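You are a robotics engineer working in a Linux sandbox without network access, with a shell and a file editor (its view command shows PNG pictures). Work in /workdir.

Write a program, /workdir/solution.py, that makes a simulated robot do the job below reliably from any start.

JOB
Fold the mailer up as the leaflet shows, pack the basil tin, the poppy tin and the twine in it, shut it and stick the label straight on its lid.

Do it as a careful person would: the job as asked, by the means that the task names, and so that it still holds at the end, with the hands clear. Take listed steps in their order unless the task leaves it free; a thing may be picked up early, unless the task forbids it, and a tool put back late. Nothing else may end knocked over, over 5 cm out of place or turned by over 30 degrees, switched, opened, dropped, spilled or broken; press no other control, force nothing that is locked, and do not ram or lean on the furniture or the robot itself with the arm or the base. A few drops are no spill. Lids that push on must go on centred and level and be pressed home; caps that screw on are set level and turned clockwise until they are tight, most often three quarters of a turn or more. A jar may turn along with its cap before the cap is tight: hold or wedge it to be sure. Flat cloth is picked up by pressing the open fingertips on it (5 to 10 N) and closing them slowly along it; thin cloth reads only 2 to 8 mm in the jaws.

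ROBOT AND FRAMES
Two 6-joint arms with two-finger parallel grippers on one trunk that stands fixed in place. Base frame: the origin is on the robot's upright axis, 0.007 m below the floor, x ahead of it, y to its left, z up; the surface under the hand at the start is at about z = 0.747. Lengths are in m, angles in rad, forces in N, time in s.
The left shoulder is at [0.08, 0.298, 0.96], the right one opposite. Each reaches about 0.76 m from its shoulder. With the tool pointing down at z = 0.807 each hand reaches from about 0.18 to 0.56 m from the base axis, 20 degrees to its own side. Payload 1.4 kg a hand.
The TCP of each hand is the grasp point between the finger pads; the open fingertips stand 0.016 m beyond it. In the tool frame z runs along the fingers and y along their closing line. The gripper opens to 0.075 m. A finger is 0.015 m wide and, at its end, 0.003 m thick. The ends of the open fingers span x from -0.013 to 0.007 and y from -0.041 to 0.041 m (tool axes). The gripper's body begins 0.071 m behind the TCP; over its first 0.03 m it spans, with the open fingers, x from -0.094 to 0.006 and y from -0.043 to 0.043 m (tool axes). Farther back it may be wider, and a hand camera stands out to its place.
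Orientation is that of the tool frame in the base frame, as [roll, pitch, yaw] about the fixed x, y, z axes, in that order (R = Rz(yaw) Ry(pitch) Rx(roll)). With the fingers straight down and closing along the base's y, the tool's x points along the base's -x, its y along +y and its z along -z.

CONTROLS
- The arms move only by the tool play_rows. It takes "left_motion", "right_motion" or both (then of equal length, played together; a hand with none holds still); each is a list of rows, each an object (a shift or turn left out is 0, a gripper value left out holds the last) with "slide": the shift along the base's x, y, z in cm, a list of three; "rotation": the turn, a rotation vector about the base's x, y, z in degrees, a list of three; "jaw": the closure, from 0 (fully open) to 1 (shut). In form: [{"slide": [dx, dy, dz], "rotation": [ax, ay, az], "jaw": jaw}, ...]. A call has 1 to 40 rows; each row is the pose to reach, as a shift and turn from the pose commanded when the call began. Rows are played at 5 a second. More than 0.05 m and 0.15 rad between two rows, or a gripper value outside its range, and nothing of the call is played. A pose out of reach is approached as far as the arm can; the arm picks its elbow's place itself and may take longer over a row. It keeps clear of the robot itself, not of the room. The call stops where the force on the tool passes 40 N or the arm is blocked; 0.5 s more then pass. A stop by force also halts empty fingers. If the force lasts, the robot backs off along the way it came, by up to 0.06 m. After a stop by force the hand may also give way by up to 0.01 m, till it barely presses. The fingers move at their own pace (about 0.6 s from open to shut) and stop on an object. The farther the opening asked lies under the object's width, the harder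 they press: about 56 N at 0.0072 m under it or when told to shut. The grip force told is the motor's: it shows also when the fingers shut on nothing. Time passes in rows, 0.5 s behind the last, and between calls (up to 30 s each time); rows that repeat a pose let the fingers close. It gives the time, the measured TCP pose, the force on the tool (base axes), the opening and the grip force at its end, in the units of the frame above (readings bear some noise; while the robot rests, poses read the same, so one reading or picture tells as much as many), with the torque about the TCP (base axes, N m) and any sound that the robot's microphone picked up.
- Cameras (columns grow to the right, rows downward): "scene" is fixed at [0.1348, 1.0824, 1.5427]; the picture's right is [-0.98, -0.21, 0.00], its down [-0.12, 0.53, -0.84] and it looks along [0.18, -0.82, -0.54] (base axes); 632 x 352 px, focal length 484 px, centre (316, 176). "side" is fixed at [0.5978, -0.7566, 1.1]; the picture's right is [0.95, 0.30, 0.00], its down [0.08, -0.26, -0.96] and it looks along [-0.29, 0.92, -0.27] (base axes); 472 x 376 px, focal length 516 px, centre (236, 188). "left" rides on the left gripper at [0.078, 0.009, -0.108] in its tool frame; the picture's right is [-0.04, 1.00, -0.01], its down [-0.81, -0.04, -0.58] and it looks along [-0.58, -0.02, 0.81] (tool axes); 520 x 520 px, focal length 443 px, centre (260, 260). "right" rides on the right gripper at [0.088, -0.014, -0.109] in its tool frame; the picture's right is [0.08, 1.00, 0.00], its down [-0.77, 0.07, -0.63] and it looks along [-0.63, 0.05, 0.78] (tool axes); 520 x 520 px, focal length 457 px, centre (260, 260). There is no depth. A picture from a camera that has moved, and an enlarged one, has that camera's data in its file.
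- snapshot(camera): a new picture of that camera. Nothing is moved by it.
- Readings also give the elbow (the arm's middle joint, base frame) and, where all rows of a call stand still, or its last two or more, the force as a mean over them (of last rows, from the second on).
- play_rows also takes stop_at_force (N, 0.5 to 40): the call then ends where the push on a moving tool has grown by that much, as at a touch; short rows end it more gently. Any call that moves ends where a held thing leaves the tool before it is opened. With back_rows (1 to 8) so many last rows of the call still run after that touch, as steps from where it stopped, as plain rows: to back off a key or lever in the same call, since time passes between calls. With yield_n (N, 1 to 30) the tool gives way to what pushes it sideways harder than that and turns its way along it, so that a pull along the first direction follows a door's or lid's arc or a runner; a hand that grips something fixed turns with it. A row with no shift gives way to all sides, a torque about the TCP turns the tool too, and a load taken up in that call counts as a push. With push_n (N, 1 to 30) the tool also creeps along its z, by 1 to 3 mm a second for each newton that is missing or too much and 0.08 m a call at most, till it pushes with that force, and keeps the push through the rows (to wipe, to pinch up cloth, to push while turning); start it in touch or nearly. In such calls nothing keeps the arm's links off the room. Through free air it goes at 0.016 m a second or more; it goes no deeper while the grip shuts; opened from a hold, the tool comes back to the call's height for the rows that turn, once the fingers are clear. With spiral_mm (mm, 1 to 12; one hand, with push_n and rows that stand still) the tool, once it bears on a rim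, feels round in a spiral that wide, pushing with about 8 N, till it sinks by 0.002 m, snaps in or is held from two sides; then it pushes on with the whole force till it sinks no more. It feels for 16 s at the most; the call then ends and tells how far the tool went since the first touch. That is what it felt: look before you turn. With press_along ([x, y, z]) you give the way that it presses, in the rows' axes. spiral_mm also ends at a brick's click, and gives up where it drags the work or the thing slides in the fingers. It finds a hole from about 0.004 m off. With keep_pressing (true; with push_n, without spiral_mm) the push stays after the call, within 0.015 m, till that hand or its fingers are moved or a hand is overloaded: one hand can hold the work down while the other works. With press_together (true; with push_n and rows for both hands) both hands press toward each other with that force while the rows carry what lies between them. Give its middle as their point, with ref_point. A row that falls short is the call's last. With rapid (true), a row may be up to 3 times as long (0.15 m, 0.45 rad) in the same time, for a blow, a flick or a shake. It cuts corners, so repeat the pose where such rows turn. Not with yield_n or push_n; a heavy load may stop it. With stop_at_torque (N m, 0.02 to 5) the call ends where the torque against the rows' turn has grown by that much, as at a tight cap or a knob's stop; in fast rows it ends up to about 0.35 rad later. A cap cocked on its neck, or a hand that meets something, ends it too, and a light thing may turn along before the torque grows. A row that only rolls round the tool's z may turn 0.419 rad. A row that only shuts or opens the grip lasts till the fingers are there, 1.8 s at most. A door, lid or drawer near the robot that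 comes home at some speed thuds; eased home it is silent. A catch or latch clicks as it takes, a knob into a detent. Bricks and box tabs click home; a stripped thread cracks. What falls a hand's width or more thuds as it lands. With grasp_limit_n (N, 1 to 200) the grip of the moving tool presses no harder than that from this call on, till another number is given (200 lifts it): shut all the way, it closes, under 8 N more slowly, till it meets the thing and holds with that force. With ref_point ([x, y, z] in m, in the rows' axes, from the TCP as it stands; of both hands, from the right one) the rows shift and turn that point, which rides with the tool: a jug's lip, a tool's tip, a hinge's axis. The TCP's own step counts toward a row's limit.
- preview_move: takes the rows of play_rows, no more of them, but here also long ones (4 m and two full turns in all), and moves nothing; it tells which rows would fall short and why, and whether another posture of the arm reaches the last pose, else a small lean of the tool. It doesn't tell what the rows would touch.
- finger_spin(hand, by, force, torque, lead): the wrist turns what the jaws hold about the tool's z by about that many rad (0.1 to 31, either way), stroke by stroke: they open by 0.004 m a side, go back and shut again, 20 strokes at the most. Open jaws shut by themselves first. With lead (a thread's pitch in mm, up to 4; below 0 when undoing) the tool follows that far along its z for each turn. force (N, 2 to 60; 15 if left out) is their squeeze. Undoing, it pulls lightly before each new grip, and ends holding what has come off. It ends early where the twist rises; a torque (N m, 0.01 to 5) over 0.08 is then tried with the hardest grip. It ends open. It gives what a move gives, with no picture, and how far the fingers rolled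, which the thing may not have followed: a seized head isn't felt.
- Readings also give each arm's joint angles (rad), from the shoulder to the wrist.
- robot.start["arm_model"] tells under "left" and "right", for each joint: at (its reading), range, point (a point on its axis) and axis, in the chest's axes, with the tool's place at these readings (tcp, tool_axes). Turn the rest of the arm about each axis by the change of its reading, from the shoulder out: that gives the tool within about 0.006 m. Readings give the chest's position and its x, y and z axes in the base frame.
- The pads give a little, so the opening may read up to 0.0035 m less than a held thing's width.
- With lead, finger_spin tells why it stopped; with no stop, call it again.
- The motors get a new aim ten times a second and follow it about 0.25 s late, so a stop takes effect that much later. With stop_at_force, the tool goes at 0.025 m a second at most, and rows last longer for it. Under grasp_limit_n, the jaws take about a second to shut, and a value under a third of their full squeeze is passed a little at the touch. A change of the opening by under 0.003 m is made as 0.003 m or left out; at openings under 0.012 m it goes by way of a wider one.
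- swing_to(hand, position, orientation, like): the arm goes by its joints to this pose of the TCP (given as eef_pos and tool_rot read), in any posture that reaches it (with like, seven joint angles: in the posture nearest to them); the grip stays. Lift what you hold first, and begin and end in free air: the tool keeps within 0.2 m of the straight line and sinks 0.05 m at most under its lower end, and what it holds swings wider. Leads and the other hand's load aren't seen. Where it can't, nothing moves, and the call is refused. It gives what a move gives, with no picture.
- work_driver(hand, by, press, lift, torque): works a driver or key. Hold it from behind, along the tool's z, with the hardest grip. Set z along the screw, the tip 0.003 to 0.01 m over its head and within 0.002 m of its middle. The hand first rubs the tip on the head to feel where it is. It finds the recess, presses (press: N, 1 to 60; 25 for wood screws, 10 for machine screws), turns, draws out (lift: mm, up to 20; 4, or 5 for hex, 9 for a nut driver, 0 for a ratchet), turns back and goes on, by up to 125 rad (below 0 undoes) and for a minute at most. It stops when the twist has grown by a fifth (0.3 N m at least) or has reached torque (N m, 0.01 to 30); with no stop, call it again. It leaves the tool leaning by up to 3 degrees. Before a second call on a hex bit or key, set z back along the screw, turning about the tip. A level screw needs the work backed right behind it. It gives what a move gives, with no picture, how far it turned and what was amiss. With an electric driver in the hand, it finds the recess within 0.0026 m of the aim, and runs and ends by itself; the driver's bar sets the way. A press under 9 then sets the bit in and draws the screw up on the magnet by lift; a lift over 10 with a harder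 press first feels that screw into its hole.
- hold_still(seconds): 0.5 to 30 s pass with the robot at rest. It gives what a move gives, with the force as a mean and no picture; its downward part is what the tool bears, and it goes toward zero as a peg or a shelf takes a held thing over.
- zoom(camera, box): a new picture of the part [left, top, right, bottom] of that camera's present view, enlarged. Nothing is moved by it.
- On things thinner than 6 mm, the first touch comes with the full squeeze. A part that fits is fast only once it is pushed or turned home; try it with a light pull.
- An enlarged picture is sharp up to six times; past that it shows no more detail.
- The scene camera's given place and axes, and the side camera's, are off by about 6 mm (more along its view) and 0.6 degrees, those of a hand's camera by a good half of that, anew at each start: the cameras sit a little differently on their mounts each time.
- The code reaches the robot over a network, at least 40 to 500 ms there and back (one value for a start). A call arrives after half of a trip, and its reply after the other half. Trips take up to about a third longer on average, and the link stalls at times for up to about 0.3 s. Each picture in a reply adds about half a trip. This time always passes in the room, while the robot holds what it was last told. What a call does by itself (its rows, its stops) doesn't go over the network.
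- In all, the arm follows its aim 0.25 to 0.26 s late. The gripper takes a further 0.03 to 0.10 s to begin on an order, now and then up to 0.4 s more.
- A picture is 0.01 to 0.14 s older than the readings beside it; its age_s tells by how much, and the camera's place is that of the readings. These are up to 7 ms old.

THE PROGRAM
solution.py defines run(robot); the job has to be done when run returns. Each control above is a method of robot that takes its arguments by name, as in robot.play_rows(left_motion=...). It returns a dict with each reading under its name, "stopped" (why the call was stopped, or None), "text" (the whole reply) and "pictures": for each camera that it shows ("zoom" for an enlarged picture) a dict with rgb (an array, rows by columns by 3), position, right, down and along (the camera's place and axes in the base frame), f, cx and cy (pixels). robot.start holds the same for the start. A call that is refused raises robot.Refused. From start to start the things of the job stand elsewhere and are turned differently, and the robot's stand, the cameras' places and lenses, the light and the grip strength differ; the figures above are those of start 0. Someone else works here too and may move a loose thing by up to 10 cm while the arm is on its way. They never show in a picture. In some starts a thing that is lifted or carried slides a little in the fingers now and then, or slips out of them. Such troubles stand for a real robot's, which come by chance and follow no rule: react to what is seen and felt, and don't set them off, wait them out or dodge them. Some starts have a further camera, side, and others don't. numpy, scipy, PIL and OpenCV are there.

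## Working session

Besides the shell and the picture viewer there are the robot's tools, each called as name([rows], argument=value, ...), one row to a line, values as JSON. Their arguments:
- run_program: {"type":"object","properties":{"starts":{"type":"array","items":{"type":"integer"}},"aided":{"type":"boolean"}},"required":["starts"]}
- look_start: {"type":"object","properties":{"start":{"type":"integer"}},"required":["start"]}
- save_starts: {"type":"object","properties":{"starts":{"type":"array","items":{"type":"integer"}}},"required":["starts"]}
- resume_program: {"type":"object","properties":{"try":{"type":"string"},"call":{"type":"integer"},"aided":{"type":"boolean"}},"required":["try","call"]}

Start 0 reads:
time: 0.0
left_eef_pos: [0.2809, 0.2819, 1.0013]
left_tool_rot: [3.134, 0.016, 3.131]
left_ft_force: [-0.4, -0.3, -0.7]
left_ft_torque: [-0.01, -0.02, -0.02]
left_finger_gap: 0.075
left_grip_force: 0.1
left_joint angles: [0.075, -0.037, 0.0, 1.775, 1.388, 1.58, 0.065]
left_elbow: [0.0699, 0.2991, 1.224]
right_eef_pos: [0.2696, -0.0212, 0.9617]
right_tool_rot: [3.119, 0.0, -3.122]
right_ft_force: [-0.7, 0.2, 0.6]
right_ft_torque: [0.05, 0.0, 0.03]
right_finger_gap: 0.075
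right_grip_force: 0.0
right_joint angles: [0.827, 0.394, 0.0, 1.424, 1.307, 1.555, 0.808]
right_elbow: [0.142, -0.211, 1.2039]
chest position: [0.0, 0.0, 0.9599]
chest axes: [[1.0, -0.0001, 0.0], [0.0001, 1.0, 0.0], [0.0, 0.0, 1.0]]
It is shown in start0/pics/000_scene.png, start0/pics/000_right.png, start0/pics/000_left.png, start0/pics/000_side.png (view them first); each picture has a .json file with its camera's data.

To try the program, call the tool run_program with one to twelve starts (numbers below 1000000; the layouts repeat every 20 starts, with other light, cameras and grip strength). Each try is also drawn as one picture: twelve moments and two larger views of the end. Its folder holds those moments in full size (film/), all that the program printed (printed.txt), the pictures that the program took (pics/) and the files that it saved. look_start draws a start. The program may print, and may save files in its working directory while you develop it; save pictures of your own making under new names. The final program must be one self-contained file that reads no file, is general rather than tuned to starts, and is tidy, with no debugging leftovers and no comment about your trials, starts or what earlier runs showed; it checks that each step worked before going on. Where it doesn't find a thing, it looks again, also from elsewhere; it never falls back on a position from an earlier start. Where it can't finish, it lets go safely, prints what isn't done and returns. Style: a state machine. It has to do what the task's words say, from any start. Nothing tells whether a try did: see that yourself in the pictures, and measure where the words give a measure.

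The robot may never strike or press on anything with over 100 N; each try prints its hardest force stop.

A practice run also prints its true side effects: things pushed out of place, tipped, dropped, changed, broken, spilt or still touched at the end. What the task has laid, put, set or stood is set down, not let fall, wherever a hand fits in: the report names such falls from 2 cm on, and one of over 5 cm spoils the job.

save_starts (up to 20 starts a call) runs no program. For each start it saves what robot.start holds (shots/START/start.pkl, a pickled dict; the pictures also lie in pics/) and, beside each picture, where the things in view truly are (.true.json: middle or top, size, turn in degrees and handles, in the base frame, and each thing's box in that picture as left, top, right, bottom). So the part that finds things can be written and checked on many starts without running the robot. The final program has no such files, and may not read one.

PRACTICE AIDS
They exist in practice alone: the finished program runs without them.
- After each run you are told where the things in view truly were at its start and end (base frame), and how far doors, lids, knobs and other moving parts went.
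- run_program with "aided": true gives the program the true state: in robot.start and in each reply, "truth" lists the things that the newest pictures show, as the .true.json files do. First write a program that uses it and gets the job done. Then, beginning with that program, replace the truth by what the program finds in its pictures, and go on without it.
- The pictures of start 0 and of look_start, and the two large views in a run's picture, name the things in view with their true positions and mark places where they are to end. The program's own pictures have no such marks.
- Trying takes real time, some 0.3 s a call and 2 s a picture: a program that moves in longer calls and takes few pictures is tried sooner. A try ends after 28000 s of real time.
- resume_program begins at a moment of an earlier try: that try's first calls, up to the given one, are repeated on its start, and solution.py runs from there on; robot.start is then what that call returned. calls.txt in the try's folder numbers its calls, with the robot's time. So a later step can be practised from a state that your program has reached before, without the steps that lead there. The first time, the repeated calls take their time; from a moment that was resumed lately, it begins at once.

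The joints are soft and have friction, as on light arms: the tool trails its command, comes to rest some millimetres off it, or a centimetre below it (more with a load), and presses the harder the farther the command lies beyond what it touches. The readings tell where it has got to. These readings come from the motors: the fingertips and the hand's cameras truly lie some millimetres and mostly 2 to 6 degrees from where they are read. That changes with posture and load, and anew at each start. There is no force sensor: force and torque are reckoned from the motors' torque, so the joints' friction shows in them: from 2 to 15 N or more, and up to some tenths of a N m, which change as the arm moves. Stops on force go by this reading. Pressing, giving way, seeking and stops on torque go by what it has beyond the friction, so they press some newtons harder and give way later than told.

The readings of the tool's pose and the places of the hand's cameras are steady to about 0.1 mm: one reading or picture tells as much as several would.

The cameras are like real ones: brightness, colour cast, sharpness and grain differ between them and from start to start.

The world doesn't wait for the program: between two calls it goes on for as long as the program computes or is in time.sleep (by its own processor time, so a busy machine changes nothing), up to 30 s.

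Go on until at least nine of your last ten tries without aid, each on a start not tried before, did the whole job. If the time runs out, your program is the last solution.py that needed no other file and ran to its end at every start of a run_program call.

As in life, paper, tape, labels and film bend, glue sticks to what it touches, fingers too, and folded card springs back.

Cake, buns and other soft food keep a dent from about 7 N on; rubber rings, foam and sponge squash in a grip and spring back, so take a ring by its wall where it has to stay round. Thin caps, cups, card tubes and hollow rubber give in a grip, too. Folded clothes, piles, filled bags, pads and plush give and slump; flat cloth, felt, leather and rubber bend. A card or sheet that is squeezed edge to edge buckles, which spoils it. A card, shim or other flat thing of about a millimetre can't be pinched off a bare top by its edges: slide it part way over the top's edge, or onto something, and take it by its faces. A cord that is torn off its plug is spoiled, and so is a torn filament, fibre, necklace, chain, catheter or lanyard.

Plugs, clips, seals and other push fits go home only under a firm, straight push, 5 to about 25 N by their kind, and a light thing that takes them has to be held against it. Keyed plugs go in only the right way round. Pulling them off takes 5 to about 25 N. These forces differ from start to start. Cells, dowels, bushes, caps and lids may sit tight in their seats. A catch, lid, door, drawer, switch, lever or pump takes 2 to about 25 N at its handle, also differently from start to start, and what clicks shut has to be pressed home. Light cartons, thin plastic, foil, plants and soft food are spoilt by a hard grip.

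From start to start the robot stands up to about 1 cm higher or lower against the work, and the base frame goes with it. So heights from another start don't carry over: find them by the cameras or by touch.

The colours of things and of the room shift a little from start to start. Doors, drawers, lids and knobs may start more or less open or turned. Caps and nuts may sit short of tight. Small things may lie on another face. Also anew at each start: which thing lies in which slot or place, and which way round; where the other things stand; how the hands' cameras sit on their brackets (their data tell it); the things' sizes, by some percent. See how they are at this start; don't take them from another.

```bash
cd /workdir && ls -laR . | head -50 && cat start0/pics/*.json; nproc; free -g; python3 -c "import cv2, scipy, numpy; print(cv2.__version__, scipy.__version__, numpy.__version__)"; pip list 2>/dev/null
```

```text
.:
total 16
drwxr-xr-x  4 agent agent 4096 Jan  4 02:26 .
drwxr-xr-x 22 root  root  4096 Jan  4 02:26 ..
drwxr-xr-x  2 agent agent 4096 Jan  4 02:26 pics
drwxr-xr-x  3 agent agent 4096 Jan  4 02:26 start0

./pics:
total 8
drwxr-xr-x 2 agent agent 4096 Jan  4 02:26 .
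drwxr-xr-x 4 agent agent 4096 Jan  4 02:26 ..

./start0:
total 12
drwxr-xr-x 3 agent agent 4096 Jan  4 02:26 .
drwxr-xr-x 4 agent agent 4096 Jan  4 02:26 ..
drwxr-xr-x 2 agent agent 4096 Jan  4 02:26 pics

./start0/pics:
total 1288
drwxr-xr-x 2 agent agent   4096 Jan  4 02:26 .
drwxr-xr-x 3 agent agent   4096 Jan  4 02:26 ..
-rw-r--r-- 1 agent agent    197 Jan  1  1970 000_left.json
-rw-r--r-- 1 agent agent 319807 Jan  1  1970 000_left.png
-rw-r--r-- 1 agent agent    198 Jan  1  1970 000_right.json
-rw-r--r-- 1 agent agent 367991 Jan  1  1970 000_right.png
-rw-r--r-- 1 agent agent    198 Jan  1  1970 000_scene.json
-rw-r--r-- 1 agent agent 286739 Jan  1  1970 000_scene.png
-rw-r--r-- 1 agent agent    195 Jan  1  1970 000_side.json
-rw-r--r-- 1 agent agent 308325 Jan  1  1970 000_side.png
{"position": [0.2006, 0.2907, 1.1081], "right": [0.0546, 0.9983, 0.0205], "down": [0.8014, -0.056, 0.5955], "along": [0.5957, -0.016, -0.8031], "f": 443.0, "cx": 260.0, "cy": 260.0, "age_s": 0.047}{"position": [0.1816, -0.0385, 1.0711], "right": [-0.1024, 0.9945, 0.0226], "down": [0.7733, 0.0652, 0.6307], "along": [0.6257, 0.082, -0.7757], "f": 456.7, "cx": 260.0, "cy": 260.0, "age_s": 0.033}{"position": [0.1348, 1.0824, 1.5427], "right": [-0.9771, -0.2127, 0.0], "down": [-0.1153, 0.5296, -0.8404], "along": [0.1787, -0.8211, -0.542], "f": 483.6, "cx": 316.0, "cy": 176.0, "age_s": 0.033}{"position": [0.5978, -0.7566, 1.1], "right": [0.9546, 0.2978, 0.0], "down": [0.0799, -0.2561, -0.9634], "along": [-0.2869, 0.9196, -0.2682], "f": 516.5, "cx": 236.0, "cy": 188.0, "age_s": 0.022}2
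               total        used        free      shared  buff/cache   available
Mem:               3           0           3           0           0           3
Swap:              0           0           0
4.12.0 1.16.1 2.3.5
```

View /workdir/start0/pics/000_scene.png

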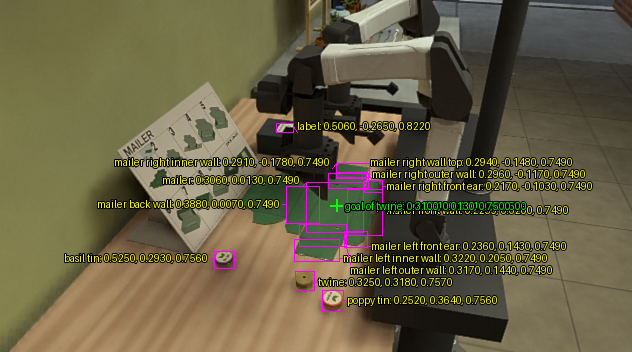

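View /workdir/start0/pics/000_right.png

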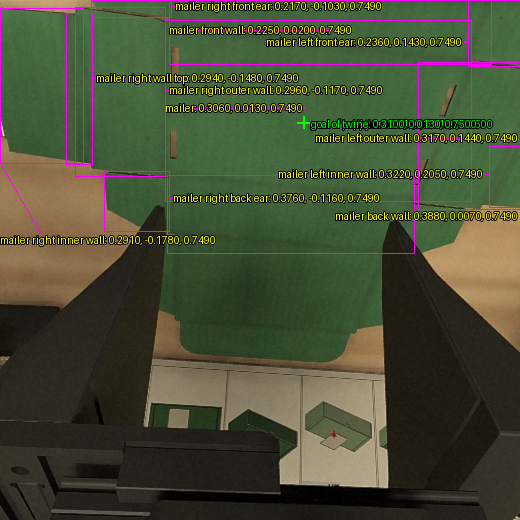

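View /workdir/start0/pics/000_left.png

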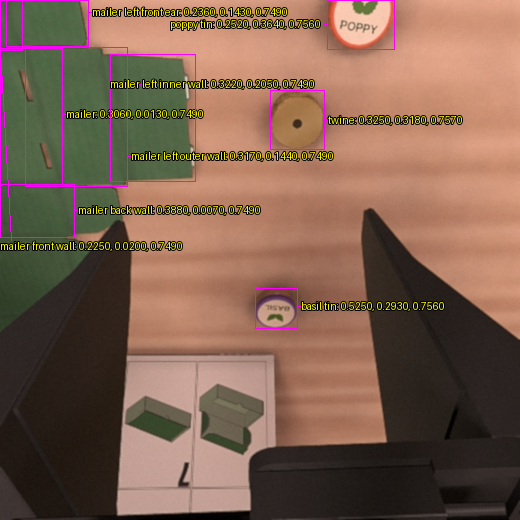

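View /workdir/start0/pics/000_side.png

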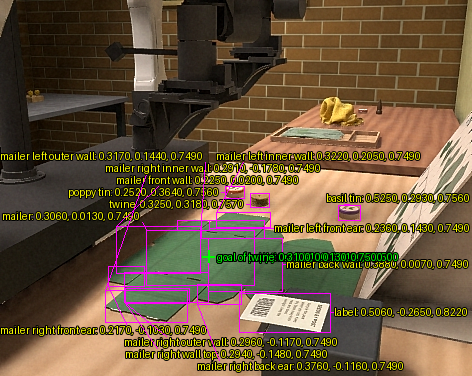

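save_starts(starts=[0,1,2,3,4,5,6,7,8,9])

```text
shots/0: start.pkl, pics/000_scene.true.json, pics/000_right.true.json, pics/000_left.true.json, pics/000_side.true.json
shots/1: start.pkl, pics/000_scene.true.json, pics/000_right.true.json, pics/000_left.true.json, pics/000_side.true.json
shots/2: start.pkl, pics/000_scene.true.json, pics/000_right.true.json, pics/000_left.true.json, pics/000_side.true.json
shots/3: start.pkl, pics/000_scene.true.json, pics/000_right.true.json, pics/000_left.true.json, pics/000_side.true.json
shots/4: start.pkl, pics/000_scene.true.json, pics/000_right.true.json, pics/000_left.true.json, pics/000_side.true.json
shots/5: start.pkl, pics/000_scene.true.json, pics/000_right.true.json, pics/000_left.true.json, pics/000_side.true.json
shots/6: start.pkl, pics/000_scene.true.json, pics/000_right.true.json, pics/000_left.true.json, pics/000_side.true.json
shots/7: start.pkl, pics/000_scene.true.json, pics/000_right.true.json, pics/000_left.true.json, pics/000_side.true.json
shots/8: start.pkl, pics/000_scene.true.json, pics/000_right.true.json, pics/000_left.true.json, pics/000_side.true.json
shots/9: start.pkl, pics/000_scene.true.json, pics/000_right.true.json, pics/000_left.true.json, pics/000_side.true.json
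```

```bash
cd /workdir && ls -R shots/0; for f in shots/0/pics/*.true.json; do echo $f; cat $f; echo; done; python3 -c "
import pickle
s=pickle.load(open('shots/0/start.pkl','rb'))
for k,v in s.items():
    if k=='pictures':
        for c,p in v.items(): print(c,{a:(b.shape if a=='rgb' else b) for a,b in p.items()})
    else: print(k,':',v)
"
```

```text
shots/0:
pics
start.pkl

shots/0/pics:
000_left.json
000_left.png
000_left.true.json
000_right.json
000_right.png
000_right.true.json
000_scene.json
000_scene.png
000_scene.true.json
000_side.json
000_side.png
000_side.true.json
shots/0/pics/000_left.true.json
{"time_s": 0.0, "things": [{"name": "mailer", "centre": [0.306, 0.013, 0.749], "size": [0.206, 0.108, 0.003], "yaw": -95.0, "tilt": 0, "foot_top_z": [0.747, 0.75], "box": [0, 48, 62, 184]}, {"name": "basil tin", "centre": [0.525, 0.293, 0.756], "size": [0.044, 0.044, 0.018], "yaw": -100.0, "tilt": 0, "foot_top_z": [0.747, 0.765], "box": [255, 288, 297, 328]}, {"name": "mailer inside", "top": [0.31, 0.013, 0.75], "size": [0.162, 0.081], "yaw": -95.0}, {"name": "poppy tin", "centre": [0.252, 0.364, 0.756], "size": [0.044, 0.044, 0.018], "yaw": 78.0, "tilt": 0, "foot_top_z": [0.747, 0.765], "box": [327, 0, 394, 49]}, {"name": "twine", "centre": [0.325, 0.318, 0.757], "size": [0.041, 0.041, 0.019], "yaw": 119.0, "tilt": 0, "foot_top_z": [0.747, 0.766], "box": [270, 90, 324, 149]}, {"name": "label", "centre": [0.506, -0.265, 0.822], "size": [0.06, 0.085, 0.0], "yaw": -91.0, "tilt": 0, "foot_top_z": [0.821, 0.823]}, {"name": "mailer front wall", "centre": [0.225, 0.02, 0.749], "moves": "turns", "axis": [0.08, 1.0, 0.0], "pivot": [0.253, 0.018, 0.749], "now": -0.0, "shut_open": [90.0, 0.0], "box": [0, 0, 22, 50]}, {"name": "mailer right front ear", "centre": [0.217, -0.103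, 0.749], "handles": [[0.219, -0.122, 0.749]], "moves": "turns", "axis": [-1.0, 0.08, 0.0], "pivot": [0.216, -0.08, 0.749], "now": -0.0, "shut_open": [90.0, 0.0]}, {"name": "mailer right outer wall", "centre": [0.296, -0.117, 0.749], "moves": "turns", "axis": [-1.0, 0.08, 0.0], "pivot": [0.298, -0.09, 0.749], "now": -0.0, "shut_open": [90.0, 0.0]}, {"name": "mailer back wall", "centre": [0.388, 0.007, 0.749], "moves": "turns", "axis": [-0.08, -1.0, 0.0], "pivot": [0.36, 0.009, 0.749], "now": -0.0, "shut_open": [90.0, 0.0], "box": [0, 184, 74, 237]}, {"name": "mailer right wall top", "centre": [0.294, -0.148, 0.749], "moves": "turns", "axis": [-1.0, 0.08, 0.0], "pivot": [0.294, -0.144, 0.749], "now": 0.0, "shut_open": [90.0, 0.0]}, {"name": "mailer right back ear", "centre": [0.376, -0.116, 0.749], "handles": [[0.371, -0.134, 0.749]], "moves": "turns", "axis": [-1.0, 0.08, 0.0], "pivot": [0.38, -0.093, 0.749], "now": 0.0, "shut_open": [90.0, 0.0]}, {"name": "mailer right inner wall", "centre": [0.291, -0.178, 0.749], "handles": [[0.29, -0.197, 0.749]], "moves": "turns", "axis": [-1.0, 0.08, 0.0], "pivot": [0.293, -0.151, 0.749], "now": 0.0, "shut_open": [90.0, 0.0]}, {"name": "mailer left inner wall", "centre": [0.322, 0.205, 0.749], "handles": [[0.323, 0.224, 0.749]], "moves": "turns", "axis": [1.0, -0.08, 0.0], "pivot": [0.32, 0.178, 0.749], "now": 0.0, "shut_open": [90.0, 0.0], "box": [110, 54, 195, 181]}, {"name": "mailer left front ear", "centre": [0.236, 0.143, 0.749], "handles": [[0.242, 0.161, 0.749]], "moves": "turns", "axis": [1.0, -0.08, 0.0], "pivot": [0.232, 0.119, 0.749], "now": -0.0, "shut_open": [90.0, 0.0], "box": [6, 0, 88, 46]}, {"name": "mailer left outer wall", "centre": [0.317, 0.144, 0.749], "moves": "turns", "axis": [1.0, -0.08, 0.0], "pivot": [0.315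, 0.116, 0.749], "now": -0.0, "shut_open": [90.0, 0.0], "box": [25, 47, 127, 186]}]}
shots/0/pics/000_right.true.json
{"time_s": 0.0, "things": [{"name": "mailer", "centre": [0.306, 0.013, 0.749], "size": [0.206, 0.108, 0.003], "yaw": -95.0, "tilt": 0, "foot_top_z": [0.747, 0.75], "box": [165, 20, 471, 201]}, {"name": "basil tin", "centre": [0.525, 0.293, 0.756], "size": [0.044, 0.044, 0.018], "yaw": -100.0, "tilt": 0, "foot_top_z": [0.747, 0.765]}, {"name": "mailer inside", "top": [0.31, 0.013, 0.75], "size": [0.162, 0.081], "yaw": -95.0}, {"name": "poppy tin", "centre": [0.252, 0.364, 0.756], "size": [0.044, 0.044, 0.018], "yaw": 78.0, "tilt": 0, "foot_top_z": [0.747, 0.765]}, {"name": "twine", "centre": [0.325, 0.318, 0.757], "size": [0.041, 0.041, 0.019], "yaw": 119.0, "tilt": 0, "foot_top_z": [0.747, 0.766]}, {"name": "label", "centre": [0.506, -0.265, 0.822], "size": [0.06, 0.085, 0.0], "yaw": -91.0, "tilt": 0, "foot_top_z": [0.821, 0.823]}, {"name": "mailer front wall", "centre": [0.225, 0.02, 0.749], "moves": "turns", "axis": [0.08, 1.0, 0.0], "pivot": [0.253, 0.018, 0.749], "now": -0.0, "shut_open": [90.0, 0.0], "box": [169, 0, 491, 64]}, {"name": "mailer right front ear", "centre": [0.217, -0.103, 0.749], "handles": [[0.219, -0.122, 0.749]], "moves": "turns", "axis": [-1.0, 0.08, 0.0], "pivot": [0.216, -0.08, 0.749], "now": -0.0, "shut_open": [90.0, 0.0], "box": [91, 0, 171, 17]}, {"name": "mailer right outer wall", "centre": [0.296, -0.117, 0.749], "moves": "turns", "axis": [-1.0, 0.08, 0.0], "pivot": [0.298, -0.09, 0.749], "now": -0.0, "shut_open": [90.0, 0.0], "box": [75, 7, 165, 176]}, {"name": "mailer back wall", "centre": [0.388, 0.007, 0.749], "moves": "turns", "axis": [-0.08, -1.0, 0.0], "pivot": [0.36, 0.009, 0.749], "now": -0.0, "shut_open": [90.0, 0.0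], "box": [167, 175, 414, 253]}, {"name": "mailer right wall top", "centre": [0.294, -0.148, 0.749], "moves": "turns", "axis": [-1.0, 0.08, 0.0], "pivot": [0.294, -0.144, 0.749], "now": 0.0, "shut_open": [90.0, 0.0], "box": [66, 13, 92, 164]}, {"name": "mailer right back ear", "centre": [0.376, -0.116, 0.749], "handles": [[0.371, -0.134, 0.749]], "moves": "turns", "axis": [-1.0, 0.08, 0.0], "pivot": [0.38, -0.093, 0.749], "now": 0.0, "shut_open": [90.0, 0.0], "box": [104, 171, 169, 231]}, {"name": "mailer right inner wall", "centre": [0.291, -0.178, 0.749], "handles": [[0.29, -0.197, 0.749]], "moves": "turns", "axis": [-1.0, 0.08, 0.0], "pivot": [0.293, -0.151, 0.749], "now": 0.0, "shut_open": [90.0, 0.0], "box": [0, 8, 83, 163]}, {"name": "mailer left inner wall", "centre": [0.322, 0.205, 0.749], "handles": [[0.323, 0.224, 0.749]], "moves": "turns", "axis": [1.0, -0.08, 0.0], "pivot": [0.32, 0.178, 0.749], "now": 0.0, "shut_open": [90.0, 0.0], "box": [489, 146, 520, 207]}, {"name": "mailer left front ear", "centre": [0.236, 0.143, 0.749], "handles": [[0.242, 0.161, 0.749]], "moves": "turns", "axis": [1.0, -0.08, 0.0], "pivot": [0.232, 0.119, 0.749], "now": -0.0, "shut_open": [90.0, 0.0], "box": [468, 0, 520, 66]}, {"name": "mailer left outer wall", "centre": [0.317, 0.144, 0.749], "moves": "turns", "axis": [1.0, -0.08, 0.0], "pivot": [0.315, 0.116, 0.749], "now": -0.0, "shut_open": [90.0, 0.0], "box": [418, 62, 520, 209]}]}
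shots/0/pics/000_scene.true.json
{"time_s": 0.0, "things": [{"name": "mailer", "centre": [0.306, 0.013, 0.749], "size": [0.206, 0.108, 0.003], "yaw": -95.0, "tilt": 0, "foot_top_z": [0.747, 0.75], "box": [306, 182, 363, 232]}, {"name": "basil tin", "centre": [0.525, 0.293, 0.756], "size": [0.044, 0.044, 0.018], "yaw": -100.0, "tilt": 0, "foot_top_z": [0.747, 0.765], "box": [214, 251, 234, 268]}, {"name": "mailer inside", "top": [0.31, 0.013, 0.75], "size": [0.162, 0.081], "yaw": -95.0}, {"name": "poppy tin", "centre": [0.252, 0.364, 0.756], "size": [0.044, 0.044, 0.018], "yaw": 78.0, "tilt": 0, "foot_top_z": [0.747, 0.765], "box": [322, 290, 343, 311]}, {"name": "twine", "centre": [0.325, 0.318, 0.757], "size": [0.041, 0.041, 0.019], "yaw": 119.0, "tilt": 0, "foot_top_z": [0.747, 0.766], "box": [295, 271, 314, 290]}, {"name": "label", "centre": [0.506, -0.265, 0.822], "size": [0.06, 0.085, 0.0], "yaw": -91.0, "tilt": 0, "foot_top_z": [0.821, 0.823], "box": [276, 123, 293, 132]}, {"name": "mailer front wall", "centre": [0.225, 0.02, 0.749], "moves": "turns", "axis": [0.08, 1.0, 0.0], "pivot": [0.253, 0.018, 0.749], "now": -0.0, "shut_open": [90.0, 0.0], "box": [347, 189, 382, 235]}, {"name": "mailer right front ear", "centre": [0.217, -0.103, 0.749], "handles": [[0.219, -0.122, 0.749]], "moves": "turns", "axis": [-1.0, 0.08, 0.0], "pivot": [0.216, -0.08, 0.749], "now": -0.0, "shut_open": [90.0, 0.0], "box": [364, 180, 382, 192]}, {"name": "mailer right outer wall", "centre": [0.296, -0.117, 0.749], "moves": "turns", "axis": [-1.0, 0.08, 0.0], "pivot": [0.298, -0.09, 0.749], "now": -0.0, "shut_open": [90.0, 0.0], "box": [328, 173, 368, 188]}, {"name": "mailer back wall", "centre": [0.388, 0.007, 0.749], "moves": "turns", "axis": [-0.08, -1.0, 0.0], "pivot": [0.36, 0.009, 0.749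], "now": -0.0, "shut_open": [90.0, 0.0], "box": [286, 186, 319, 223]}, {"name": "mailer right wall top", "centre": [0.294, -0.148, 0.749], "moves": "turns", "axis": [-1.0, 0.08, 0.0], "pivot": [0.294, -0.144, 0.749], "now": 0.0, "shut_open": [90.0, 0.0], "box": [336, 172, 366, 178]}, {"name": "mailer right back ear", "centre": [0.376, -0.116, 0.749], "handles": [[0.371, -0.134, 0.749]], "moves": "turns", "axis": [-1.0, 0.08, 0.0], "pivot": [0.38, -0.093, 0.749], "now": 0.0, "shut_open": [90.0, 0.0]}, {"name": "mailer right inner wall", "centre": [0.291, -0.178, 0.749], "handles": [[0.29, -0.197, 0.749]], "moves": "turns", "axis": [-1.0, 0.08, 0.0], "pivot": [0.293, -0.151, 0.749], "now": 0.0, "shut_open": [90.0, 0.0], "box": [336, 163, 369, 177]}, {"name": "mailer left inner wall", "centre": [0.322, 0.205, 0.749], "handles": [[0.323, 0.224, 0.749]], "moves": "turns", "axis": [1.0, -0.08, 0.0], "pivot": [0.32, 0.178, 0.749], "now": 0.0, "shut_open": [90.0, 0.0], "box": [294, 239, 339, 261]}, {"name": "mailer left front ear", "centre": [0.236, 0.143, 0.749], "handles": [[0.242, 0.161, 0.749]], "moves": "turns", "axis": [1.0, -0.08, 0.0], "pivot": [0.232, 0.119, 0.749], "now": -0.0, "shut_open": [90.0, 0.0], "box": [344, 231, 367, 247]}, {"name": "mailer left outer wall", "centre": [0.317, 0.144, 0.749], "moves": "turns", "axis": [1.0, -0.08, 0.0], "pivot": [0.315, 0.116, 0.749], "now": -0.0, "shut_open": [90.0, 0.0], "box": [299, 224, 346, 246]}]}
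shots/0/pics/000_side.true.json
{"time_s": 0.0, "things": [{"name": "mailer", "centre": [0.306, 0.013, 0.749], "size": [0.206, 0.108, 0.003], "yaw": -95.0, "tilt": 0, "foot_top_z": [0.747, 0.75], "box": [146, 230, 254, 285]}, {"name": "basil tin", "centre": [0.525, 0.293, 0.756], "size": [0.044, 0.044, 0.018], "yaw": -100.0, "tilt": 0, "foot_top_z": [0.747, 0.765], "box": [338, 205, 360, 220]}, {"name": "mailer inside", "top": [0.31, 0.013, 0.75], "size": [0.162, 0.081], "yaw": -95.0}, {"name": "poppy tin", "centre": [0.252, 0.364, 0.756], "size": [0.044, 0.044, 0.018], "yaw": 78.0, "tilt": 0, "foot_top_z": [0.747, 0.765], "box": [225, 186, 244, 198]}, {"name": "twine", "centre": [0.325, 0.318, 0.757], "size": [0.041, 0.041, 0.019], "yaw": 119.0, "tilt": 0, "foot_top_z": [0.747, 0.766], "box": [250, 193, 269, 207]}, {"name": "label", "centre": [0.506, -0.265, 0.822], "size": [0.06, 0.085, 0.0], "yaw": -91.0, "tilt": 0, "foot_top_z": [0.821, 0.823], "box": [239, 293, 330, 332]}, {"name": "mailer front wall", "centre": [0.225, 0.02, 0.749], "moves": "turns", "axis": [0.08, 1.0, 0.0], "pivot": [0.253, 0.018, 0.749], "now": -0.0, "shut_open": [90.0, 0.0], "box": [116, 226, 200, 273]}, {"name": "mailer right front ear", "centre": [0.217, -0.103, 0.749], "handles": [[0.219, -0.122, 0.749]], "moves": "turns", "axis": [-1.0, 0.08, 0.0], "pivot": [0.216, -0.08, 0.749], "now": -0.0, "shut_open": [90.0, 0.0], "box": [108, 266, 144, 286]}, {"name": "mailer right outer wall", "centre": [0.296, -0.117, 0.749], "moves": "turns", "axis": [-1.0, 0.08, 0.0], "pivot": [0.298, -0.09, 0.749], "now": -0.0, "shut_open": [90.0, 0.0], "box": [124, 272, 208, 302]}, {"name": "mailer back wall", "centre": [0.388, 0.007, 0.749], "moves": "turns", "axis": [-0.08, -1.0, 0.0], "pivot": [0.36, 0.009, 0.749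], "now": -0.0, "shut_open": [90.0, 0.0], "box": [208, 238, 282, 291]}, {"name": "mailer right wall top", "centre": [0.294, -0.148, 0.749], "moves": "turns", "axis": [-1.0, 0.08, 0.0], "pivot": [0.294, -0.144, 0.749], "now": 0.0, "shut_open": [90.0, 0.0], "box": [125, 288, 189, 303]}, {"name": "mailer right back ear", "centre": [0.376, -0.116, 0.749], "handles": [[0.371, -0.134, 0.749]], "moves": "turns", "axis": [-1.0, 0.08, 0.0], "pivot": [0.38, -0.093, 0.749], "now": 0.0, "shut_open": [90.0, 0.0], "box": [197, 284, 241, 304]}, {"name": "mailer right inner wall", "centre": [0.291, -0.178, 0.749], "handles": [[0.29, -0.197, 0.749]], "moves": "turns", "axis": [-1.0, 0.08, 0.0], "pivot": [0.293, -0.151, 0.749], "now": 0.0, "shut_open": [90.0, 0.0], "box": [105, 290, 187, 322]}, {"name": "mailer left inner wall", "centre": [0.322, 0.205, 0.749], "handles": [[0.323, 0.224, 0.749]], "moves": "turns", "axis": [1.0, -0.08, 0.0], "pivot": [0.32, 0.178, 0.749], "now": 0.0, "shut_open": [90.0, 0.0], "box": [216, 212, 270, 227]}, {"name": "mailer left front ear", "centre": [0.236, 0.143, 0.749], "handles": [[0.242, 0.161, 0.749]], "moves": "turns", "axis": [1.0, -0.08, 0.0], "pivot": [0.232, 0.119, 0.749], "now": -0.0, "shut_open": [90.0, 0.0], "box": [177, 220, 209, 230]}, {"name": "mailer left outer wall", "centre": [0.317, 0.144, 0.749], "moves": "turns", "axis": [1.0, -0.08, 0.0], "pivot": [0.315, 0.116, 0.749], "now": -0.0, "shut_open": [90.0, 0.0], "box": [201, 220, 264, 238]}]}
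stopped : None
text : time: 0.0
left_eef_pos: [0.2809, 0.2819, 1.0013]
left_tool_rot: [3.134, 0.016, 3.131]
left_ft_force: [-0.4, -0.3, -0.7]
left_ft_torque: [-0.01, -0.02, -0.02]
left_finger_gap: 0.075
left_grip_force: 0.1
left_joint angles: [0.075, -0.037, 0.0, 1.775, 1.388, 1.58, 0.065]
left_elbow: [0.0699, 0.2991, 1.224]
right_eef_pos: [0.2696, -0.0212, 0.9617]
right_tool_rot: [3.119, 0.0, -3.122]
right_ft_force: [-0.7, 0.2, 0.6]
right_ft_torque: [0.05, 0.0, 0.03]
right_finger_gap: 0.075
right_grip_force: 0.0
right_joint angles: [0.827, 0.394, 0.0, 1.424, 1.307, 1.555, 0.808]
right_elbow: [0.142, -0.211, 1.2039]
chest position: [0.0, 0.0, 0.9599]
chest axes: [[1.0, -0.0001, 0.0], [0.0001, 1.0, 0.0], [0.0, 0.0, 1.0]]
time : 0.0
left_eef_pos : [0.2809, 0.2819, 1.0013]
left_tool_rot : [3.134, 0.016, 3.131]
left_ft_force : [-0.4, -0.3, -0.7]
left_ft_torque : [-0.01, -0.02, -0.02]
left_finger_gap : 0.075
left_grip_force : 0.1
left_joint angles : [0.075, -0.037, 0.0, 1.775, 1.388, 1.58, 0.065]
left_elbow : [0.0699, 0.2991, 1.224]
right_eef_pos : [0.2696, -0.0212, 0.9617]
right_tool_rot : [3.119, 0.0, -3.122]
right_ft_force : [-0.7, 0.2, 0.6]
right_ft_torque : [0.05, 0.0, 0.03]
right_finger_gap : 0.075
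right_grip_force : 0.0
right_joint angles : [0.827, 0.394, 0.0, 1.424, 1.307, 1.555, 0.808]
right_elbow : [0.142, -0.211, 1.2039]
chest position : [0.0, 0.0, 0.9599]
chest axes : [[1.0, -0.0001, 0.0], [0.0001, 1.0, 0.0], [0.0, 0.0, 1.0]]
scene {'position': array([0.1348, 1.0824, 1.5427]), 'right': array([-0.9771, -0.2127,  0.    ]), 'down': array([-0.1153,  0.5296, -0.8404]), 'along': array([ 0.1787, -0.8211, -0.542 ]), 'f': 483.6, 'cx': 316.0, 'cy': 176.0, 'age_s': 0.033, 'rgb': (352, 632, 3)}
right {'position': array([ 0.1816, -0.0385,  1.0711]), 'right': array([-0.1024,  0.9945,  0.0226]), 'down': array([0.7733, 0.0652, 0.6307]), 'along': array([ 0.6257,  0.082 , -0.7757]), 'f': 456.7, 'cx': 260.0, 'cy': 260.0, 'age_s': 0.033, 'rgb': (520, 520, 3)}
left {'position': array([0.2006, 0.2907, 1.1081]), 'right': array([0.0546, 0.9983, 0.0205]), 'down': array([ 0.8014, -0.056 ,  0.5955]), 'along': array([ 0.5957, -0.016 , -0.8031]), 'f': 443.0, 'cx': 260.0, 'cy': 260.0, 'age_s': 0.047, 'rgb': (520, 520, 3)}
side {'position': array([ 0.5978, -0.7566,  1.1   ]), 'right': array([0.9546, 0.2978, 0.    ]), 'down': array([ 0.0799, -0.2561, -0.9634]), 'along': array([-0.2869,  0.9196, -0.2682]), 'f': 516.5, 'cx': 236.0, 'cy': 188.0, 'age_s': 0.022, 'rgb': (376, 472, 3)}
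arm_model : {'left': {'at': [0.07435, -0.03735, 0.0, 1.77465, 1.38841, 1.57882, 0.06388], 'range': [[-2.58309, 3.01942], [-1.53589, 2.05949], [0.0, 0.0], [0.03491, 3.05433], [-1.53589, 1.53589], [0.03491, 3.10669], [-2.05949, 2.05949]], 'point': [[0.06, 0.3, -0.0409], [0.0799, 0.2985, 0.0], [0.0799, 0.2985, 0.0], [0.0701, 0.2992, 0.2638], [0.321, 0.2805, 0.2824], [0.3615, 0.2775, 0.209], [0.3227, 0.2807, 0.1731]], 'axis': [[0.0, 0.0, -1.0], [0.0743, 0.9972, 0.0], [0.0, 0.0, 0.0], [0.0743, 0.9972, 0.0], [0.0743, 0.9972, 0.0], [0.9971, -0.0743, 0.016], [-0.0165, -0.0068, 0.9998]], 'slides': [False, False, False, False, False, False, False], 'tcp': [0.2809, 0.2821, 0.0414], 'tool_axes': [[-0.9998, 0.0105, -0.0165], [0.0104, 0.9999, 0.007], [0.0165, 0.0068, -0.9998]]}, 'right': {'at': [0.82764, 0.39427, 0.0, 1.42419, 1.3069, 1.55439, 0.80791], 'range': [[-2.58309, 3.01942], [-1.53589, 2.05949], [0.0, 0.0], [0.03491, 3.05433], [-1.53589, 1.53589], [0.03491, 3.10669], [-2.05949, 2.05949]], 'point': [[0.06, -0.3, -0.0409], [0.0735, -0.2853, 0.0], [0.0735, -0.2853, 0.0], [0.1421, -0.2106, 0.2438], [0.3128, -0.0249, 0.2419], [0.3403, 0.0051, 0.1685], [0.3136, -0.0232, 0.1326]], 'axis': [[0.0, 0.0, 1.0], [-0.7364, 0.6766, 0.0], [0.0, 0.0, 0.0], [-0.7364, 0.6766, 0.0], [-0.7364, 0.6766, 0.0], [-0.6765, -0.7363, -0.0162], [-0.0011, 0.023, -0.9997]], 'slides': [False, False, False, False, False, False, False], 'tcp': [0.2694, -0.021, 0.0017], 'tool_axes': [[-0.9998, -0.0199, 0.0006], [-0.0198, 0.9995, 0.023], [-0.0011, 0.023, -0.9997]]}}
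```

save_starts(starts=[10,11,12,13,14,15,16,17,18,19])

```text
shots/10: start.pkl, pics/000_scene.true.json, pics/000_right.true.json, pics/000_left.true.json, pics/000_side.true.json
shots/11: start.pkl, pics/000_scene.true.json, pics/000_right.true.json, pics/000_left.true.json, pics/000_side.true.json
shots/12: start.pkl, pics/000_scene.true.json, pics/000_right.true.json, pics/000_left.true.json, pics/000_side.true.json
shots/13: start.pkl, pics/000_scene.true.json, pics/000_right.true.json, pics/000_left.true.json, pics/000_side.true.json
shots/14: start.pkl, pics/000_scene.true.json, pics/000_right.true.json, pics/000_left.true.json, pics/000_side.true.json
shots/15: start.pkl, pics/000_scene.true.json, pics/000_right.true.json, pics/000_left.true.json, pics/000_side.true.json
shots/16: start.pkl, pics/000_scene.true.json, pics/000_right.true.json, pics/000_left.true.json, pics/000_side.true.json
shots/17: start.pkl, pics/000_scene.true.json, pics/000_right.true.json, pics/000_left.true.json, pics/000_side.true.json
shots/18: start.pkl, pics/000_scene.true.json, pics/000_right.true.json, pics/000_left.true.json, pics/000_side.true.json
shots/19: start.pkl, pics/000_scene.true.json, pics/000_right.true.json, pics/000_left.true.json, pics/000_side.true.json
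```

```bash
cd /workdir && mkdir -p tools v && cat > tools/mont.py <<'EOF'
import sys, cv2, numpy as np
def mont(files, out, cols=4, w=None, labels=None):
    ims=[cv2.imread(f) if isinstance(f,str) else f for f in files]
    if w:
        ims=[cv2.resize(i,(w,int(i.shape[0]*w/i.shape[1])),interpolation=cv2.INTER_AREA) for i in ims]
    H=max(i.shape[0] for i in ims); W=max(i.shape[1] for i in ims)
    rows=(len(ims)+cols-1)//cols
    M=np.zeros((rows*H,cols*W,3),np.uint8)
    for k,i in enumerate(ims):
        i=i.copy()
        t=labels[k] if labels else (files[k].split('/')[-1][:-4] if isinstance(files[k],str) else str(k))
        cv2.putText(i,t,(3,14),0,0.45,(0,0,0),3);cv2.putText(i,t,(3,14),0,0.45,(0,255,255),1)
        M[k//cols*H:k//cols*H+i.shape[0],k%cols*W:k%cols*W+i.shape[1]]=i
    cv2.imwrite(out,M)
if __name__=='__main__':
    mont(sys.argv[4:],sys.argv[1],int(sys.argv[2]),int(sys.argv[3]) or None)
EOF
python3 - <<'EOF'
import sys; sys.path.insert(0,'tools')
from mont import mont
import json,glob
mont([f'shots/{i}/pics/000_scene.png' for i in range(12)],'v/a.png',3,None,[str(i) for i in range(12)])
for i in range(20):
    T={}
    for f in glob.glob(f'shots/{i}/pics/*.true.json'):
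        for t in json.load(open(f))['things']: T[t['name']]=t
    print(i,[ (n[:5],T[n]['centre'],T[n]['size'] if n in('mailer','label','twine','basil tin') else '',T[n]['yaw'] if n in ('mailer','label') else '') for n in T if 'moves' not in T[n] and n!='mailer inside'])
print(list(T))
EOF
```

```text
0 [('maile', [0.306, 0.013, 0.749], [0.206, 0.108, 0.003], -95.0), ('basil', [0.525, 0.293, 0.756], [0.044, 0.044, 0.018], ''), ('poppy', [0.252, 0.364, 0.756], '', ''), ('twine', [0.325, 0.318, 0.757], [0.041, 0.041, 0.019], ''), ('label', [0.506, -0.265, 0.822], [0.06, 0.085, 0.0], -91.0)]
1 [('maile', [0.393, 0.017, 0.745], [0.206, 0.108, 0.003], -107.0), ('basil', [0.491, 0.324, 0.753], [0.043, 0.043, 0.019], ''), ('poppy', [0.601, 0.297, 0.753], '', ''), ('twine', [0.254, 0.337, 0.753], [0.04, 0.04, 0.02], ''), ('label', [0.474, -0.239, 0.818], [0.06, 0.085, 0.0], -109.0)]
2 [('maile', [0.374, -0.075, 0.751], [0.206, 0.108, 0.003], -109.0), ('basil', [0.609, 0.255, 0.758], [0.044, 0.044, 0.017], ''), ('poppy', [0.466, 0.165, 0.758], '', ''), ('twine', [0.56, 0.115, 0.759], [0.041, 0.041, 0.019], ''), ('label', [0.435, -0.329, 0.824], [0.06, 0.085, 0.0], -97.0), ('label', [0.475, -0.334, 0.787], '', '')]
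3 [('maile', [0.465, -0.16, 0.736], [0.206, 0.108, 0.003], -87.0), ('basil', [0.578, 0.253, 0.744], [0.044, 0.044, 0.019], ''), ('poppy', [0.679, 0.151, 0.744], '', ''), ('twine', [0.607, 0.117, 0.745], [0.042, 0.042, 0.021], ''), ('label', [0.678, -0.401, 0.809], [0.06, 0.085, 0.0], -87.0)]
4 [('maile', [0.316, 0.078, 0.742], [0.206, 0.108, 0.003], -110.0), ('basil', [0.489, 0.293, 0.75], [0.05, 0.05, 0.019], ''), ('poppy', [0.461, 0.413, 0.75], '', ''), ('twine', [0.321, 0.371, 0.75], [0.04, 0.04, 0.02], ''), ('label', [0.594, -0.246, 0.815], [0.06, 0.085, 0.0], -115.0)]
5 [('maile', [0.347, -0.016, 0.74], [0.206, 0.108, 0.003], -98.0), ('basil', [0.513, 0.257, 0.747], [0.045, 0.045, 0.017], ''), ('poppy', [0.556, 0.124, 0.747], '', ''), ('twine', [0.555, 0.344, 0.748], [0.043, 0.043, 0.021], ''), ('label', [0.518, -0.299, 0.813], [0.06, 0.085, 0.0], -118.0)]
6 [('maile', [0.388, 0.162, 0.747], [0.206, 0.108, 0.003], -86.0), ('basil', [0.44, 0.577, 0.754], [0.049, 0.049, 0.018], ''), ('poppy', [0.52, 0.435, 0.754], '', ''), ('twine', [0.451, 0.35, 0.755], [0.041, 0.041, 0.02], ''), ('label', [0.636, -0.093, 0.82], [0.06, 0.085, 0.0], -84.0)]
7 [('maile', [0.33, -0.185, 0.741], [0.206, 0.108, 0.003], -111.0), ('basil', [0.343, 0.053, 0.749], [0.048, 0.048, 0.017], ''), ('poppy', [0.516, 0.036, 0.749], '', ''), ('twine', [0.598, 0.068, 0.75], [0.038, 0.038, 0.02], ''), ('label', [0.463, -0.467, 0.815], [0.06, 0.085, 0.0], -70.0)]
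8 [('maile', [0.33, 0.018, 0.738], [0.206, 0.108, 0.003], -101.0), ('basil', [0.263, 0.258, 0.745], [0.048, 0.048, 0.017], ''), ('poppy', [0.381, 0.295, 0.745], '', ''), ('twine', [0.615, 0.238, 0.747], [0.042, 0.042, 0.02], ''), ('label', [0.423, -0.281, 0.812], [0.06, 0.085, 0.0], -112.0)]
9 [('maile', [0.257, 0.149, 0.744], [0.206, 0.108, 0.003], -94.0), ('basil', [0.422, 0.43, 0.751], [0.048, 0.048, 0.017], ''), ('poppy', [0.454, 0.338, 0.751], '', ''), ('twine', [0.303, 0.492, 0.752], [0.042, 0.042, 0.019], ''), ('label', [0.492, -0.186, 0.817], [0.06, 0.085, 0.0], -101.0)]
10 [('maile', [0.388, 0.016, 0.733], [0.206, 0.108, 0.003], -75.0), ('basil', [0.21, 0.276, 0.741], [0.048, 0.048, 0.018], ''), ('poppy', [0.58, 0.314, 0.741], '', ''), ('twine', [0.401, 0.288, 0.742], [0.038, 0.038, 0.02], ''), ('label', [0.481, -0.292, 0.807], [0.06, 0.085, 0.0], -66.0)]
11 [('maile', [0.361, -0.058, 0.743], [0.206, 0.108, 0.003], -74.0), ('basil', [0.692, 0.145, 0.751], [0.05, 0.05, 0.019], ''), ('poppy', [0.63, 0.215, 0.751], '', ''), ('twine', [0.678, 0.315, 0.751], [0.041, 0.041, 0.019], ''), ('label', [0.569, -0.436, 0.816], [0.06, 0.085, 0.0], -69.0)]
12 [('maile', [0.28, -0.038, 0.741], [0.206, 0.108, 0.003], -94.0), ('basil', [0.48, 0.193, 0.748], [0.046, 0.046, 0.018], ''), ('poppy', [0.599, 0.181, 0.748], '', ''), ('twine', [0.672, 0.34, 0.749], [0.038, 0.038, 0.02], ''), ('label', [0.513, -0.249, 0.814], [0.06, 0.085, 0.0], -114.0)]
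13 [('maile', [0.29, -0.156, 0.741], [0.206, 0.108, 0.003], -113.0), ('basil', [0.364, 0.215, 0.748], [0.047, 0.047, 0.017], ''), ('poppy', [0.584, 0.275, 0.748], '', ''), ('twine', [0.55, 0.153, 0.75], [0.043, 0.043, 0.021], ''), ('label', [0.545, -0.482, 0.814], [0.06, 0.085, 0.0], -95.0)]
14 [('maile', [0.384, 0.048, 0.733], [0.206, 0.108, 0.003], -81.0), ('basil', [0.427, 0.345, 0.74], [0.049, 0.049, 0.017], ''), ('poppy', [0.471, 0.236, 0.74], '', ''), ('twine', [0.628, 0.292, 0.741], [0.038, 0.038, 0.019], ''), ('label', [0.534, -0.232, 0.806], [0.06, 0.085, 0.0], -71.0)]
15 [('maile', [0.3, 0.015, 0.736], [0.206, 0.108, 0.003], -69.0), ('basil', [0.363, 0.41, 0.743], [0.043, 0.043, 0.017], ''), ('poppy', [0.622, 0.295, 0.743], '', ''), ('twine', [0.519, 0.22, 0.745], [0.037, 0.037, 0.021], ''), ('label', [0.516, -0.175, 0.81], [0.06, 0.085, 0.0], -102.0)]
16 [('maile', [0.346, 0.18, 0.742], [0.206, 0.108, 0.003], -94.0), ('basil', [0.514, 0.418, 0.749], [0.045, 0.045, 0.017], ''), ('poppy', [0.342, 0.429, 0.749], '', ''), ('twine', [0.35, 0.486, 0.751], [0.038, 0.038, 0.022], ''), ('label', [0.477, -0.143, 0.816], [0.06, 0.085, 0.0], -106.0)]
17 [('maile', [0.401, -0.01, 0.748], [0.206, 0.108, 0.003], -109.0), ('basil', [0.497, 0.281, 0.756], [0.045, 0.045, 0.019], ''), ('poppy', [0.445, 0.327, 0.756], '', ''), ('twine', [0.657, 0.223, 0.757], [0.041, 0.041, 0.022], ''), ('label', [0.535, -0.274, 0.821], [0.06, 0.085, 0.0], -63.0)]
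18 [('maile', [0.336, -0.006, 0.745], [0.206, 0.108, 0.003], -105.0), ('basil', [0.616, 0.107, 0.752], [0.047, 0.047, 0.017], ''), ('poppy', [0.483, 0.222, 0.752], '', ''), ('twine', [0.652, 0.163, 0.753], [0.043, 0.043, 0.02], ''), ('label', [0.52, -0.342, 0.819], [0.06, 0.085, 0.0], -91.0)]
19 [('maile', [0.303, -0.035, 0.744], [0.206, 0.108, 0.003], -81.0), ('basil', [0.541, 0.153, 0.751], [0.047, 0.047, 0.017], ''), ('poppy', [0.426, 0.274, 0.751], '', ''), ('twine', [0.466, 0.162, 0.753], [0.043, 0.043, 0.02], ''), ('label', [0.311, -0.448, 0.818], [0.06, 0.085, 0.0], -65.0)]
['mailer', 'basil tin', 'mailer inside', 'poppy tin', 'twine', 'label', 'mailer right outer wall', 'mailer right back ear', 'mailer back wall', 'mailer right wall top', 'mailer right front ear', 'mailer front wall', 'mailer right inner wall', 'mailer right lid wing', 'mailer lid', 'mailer left outer wall']
```

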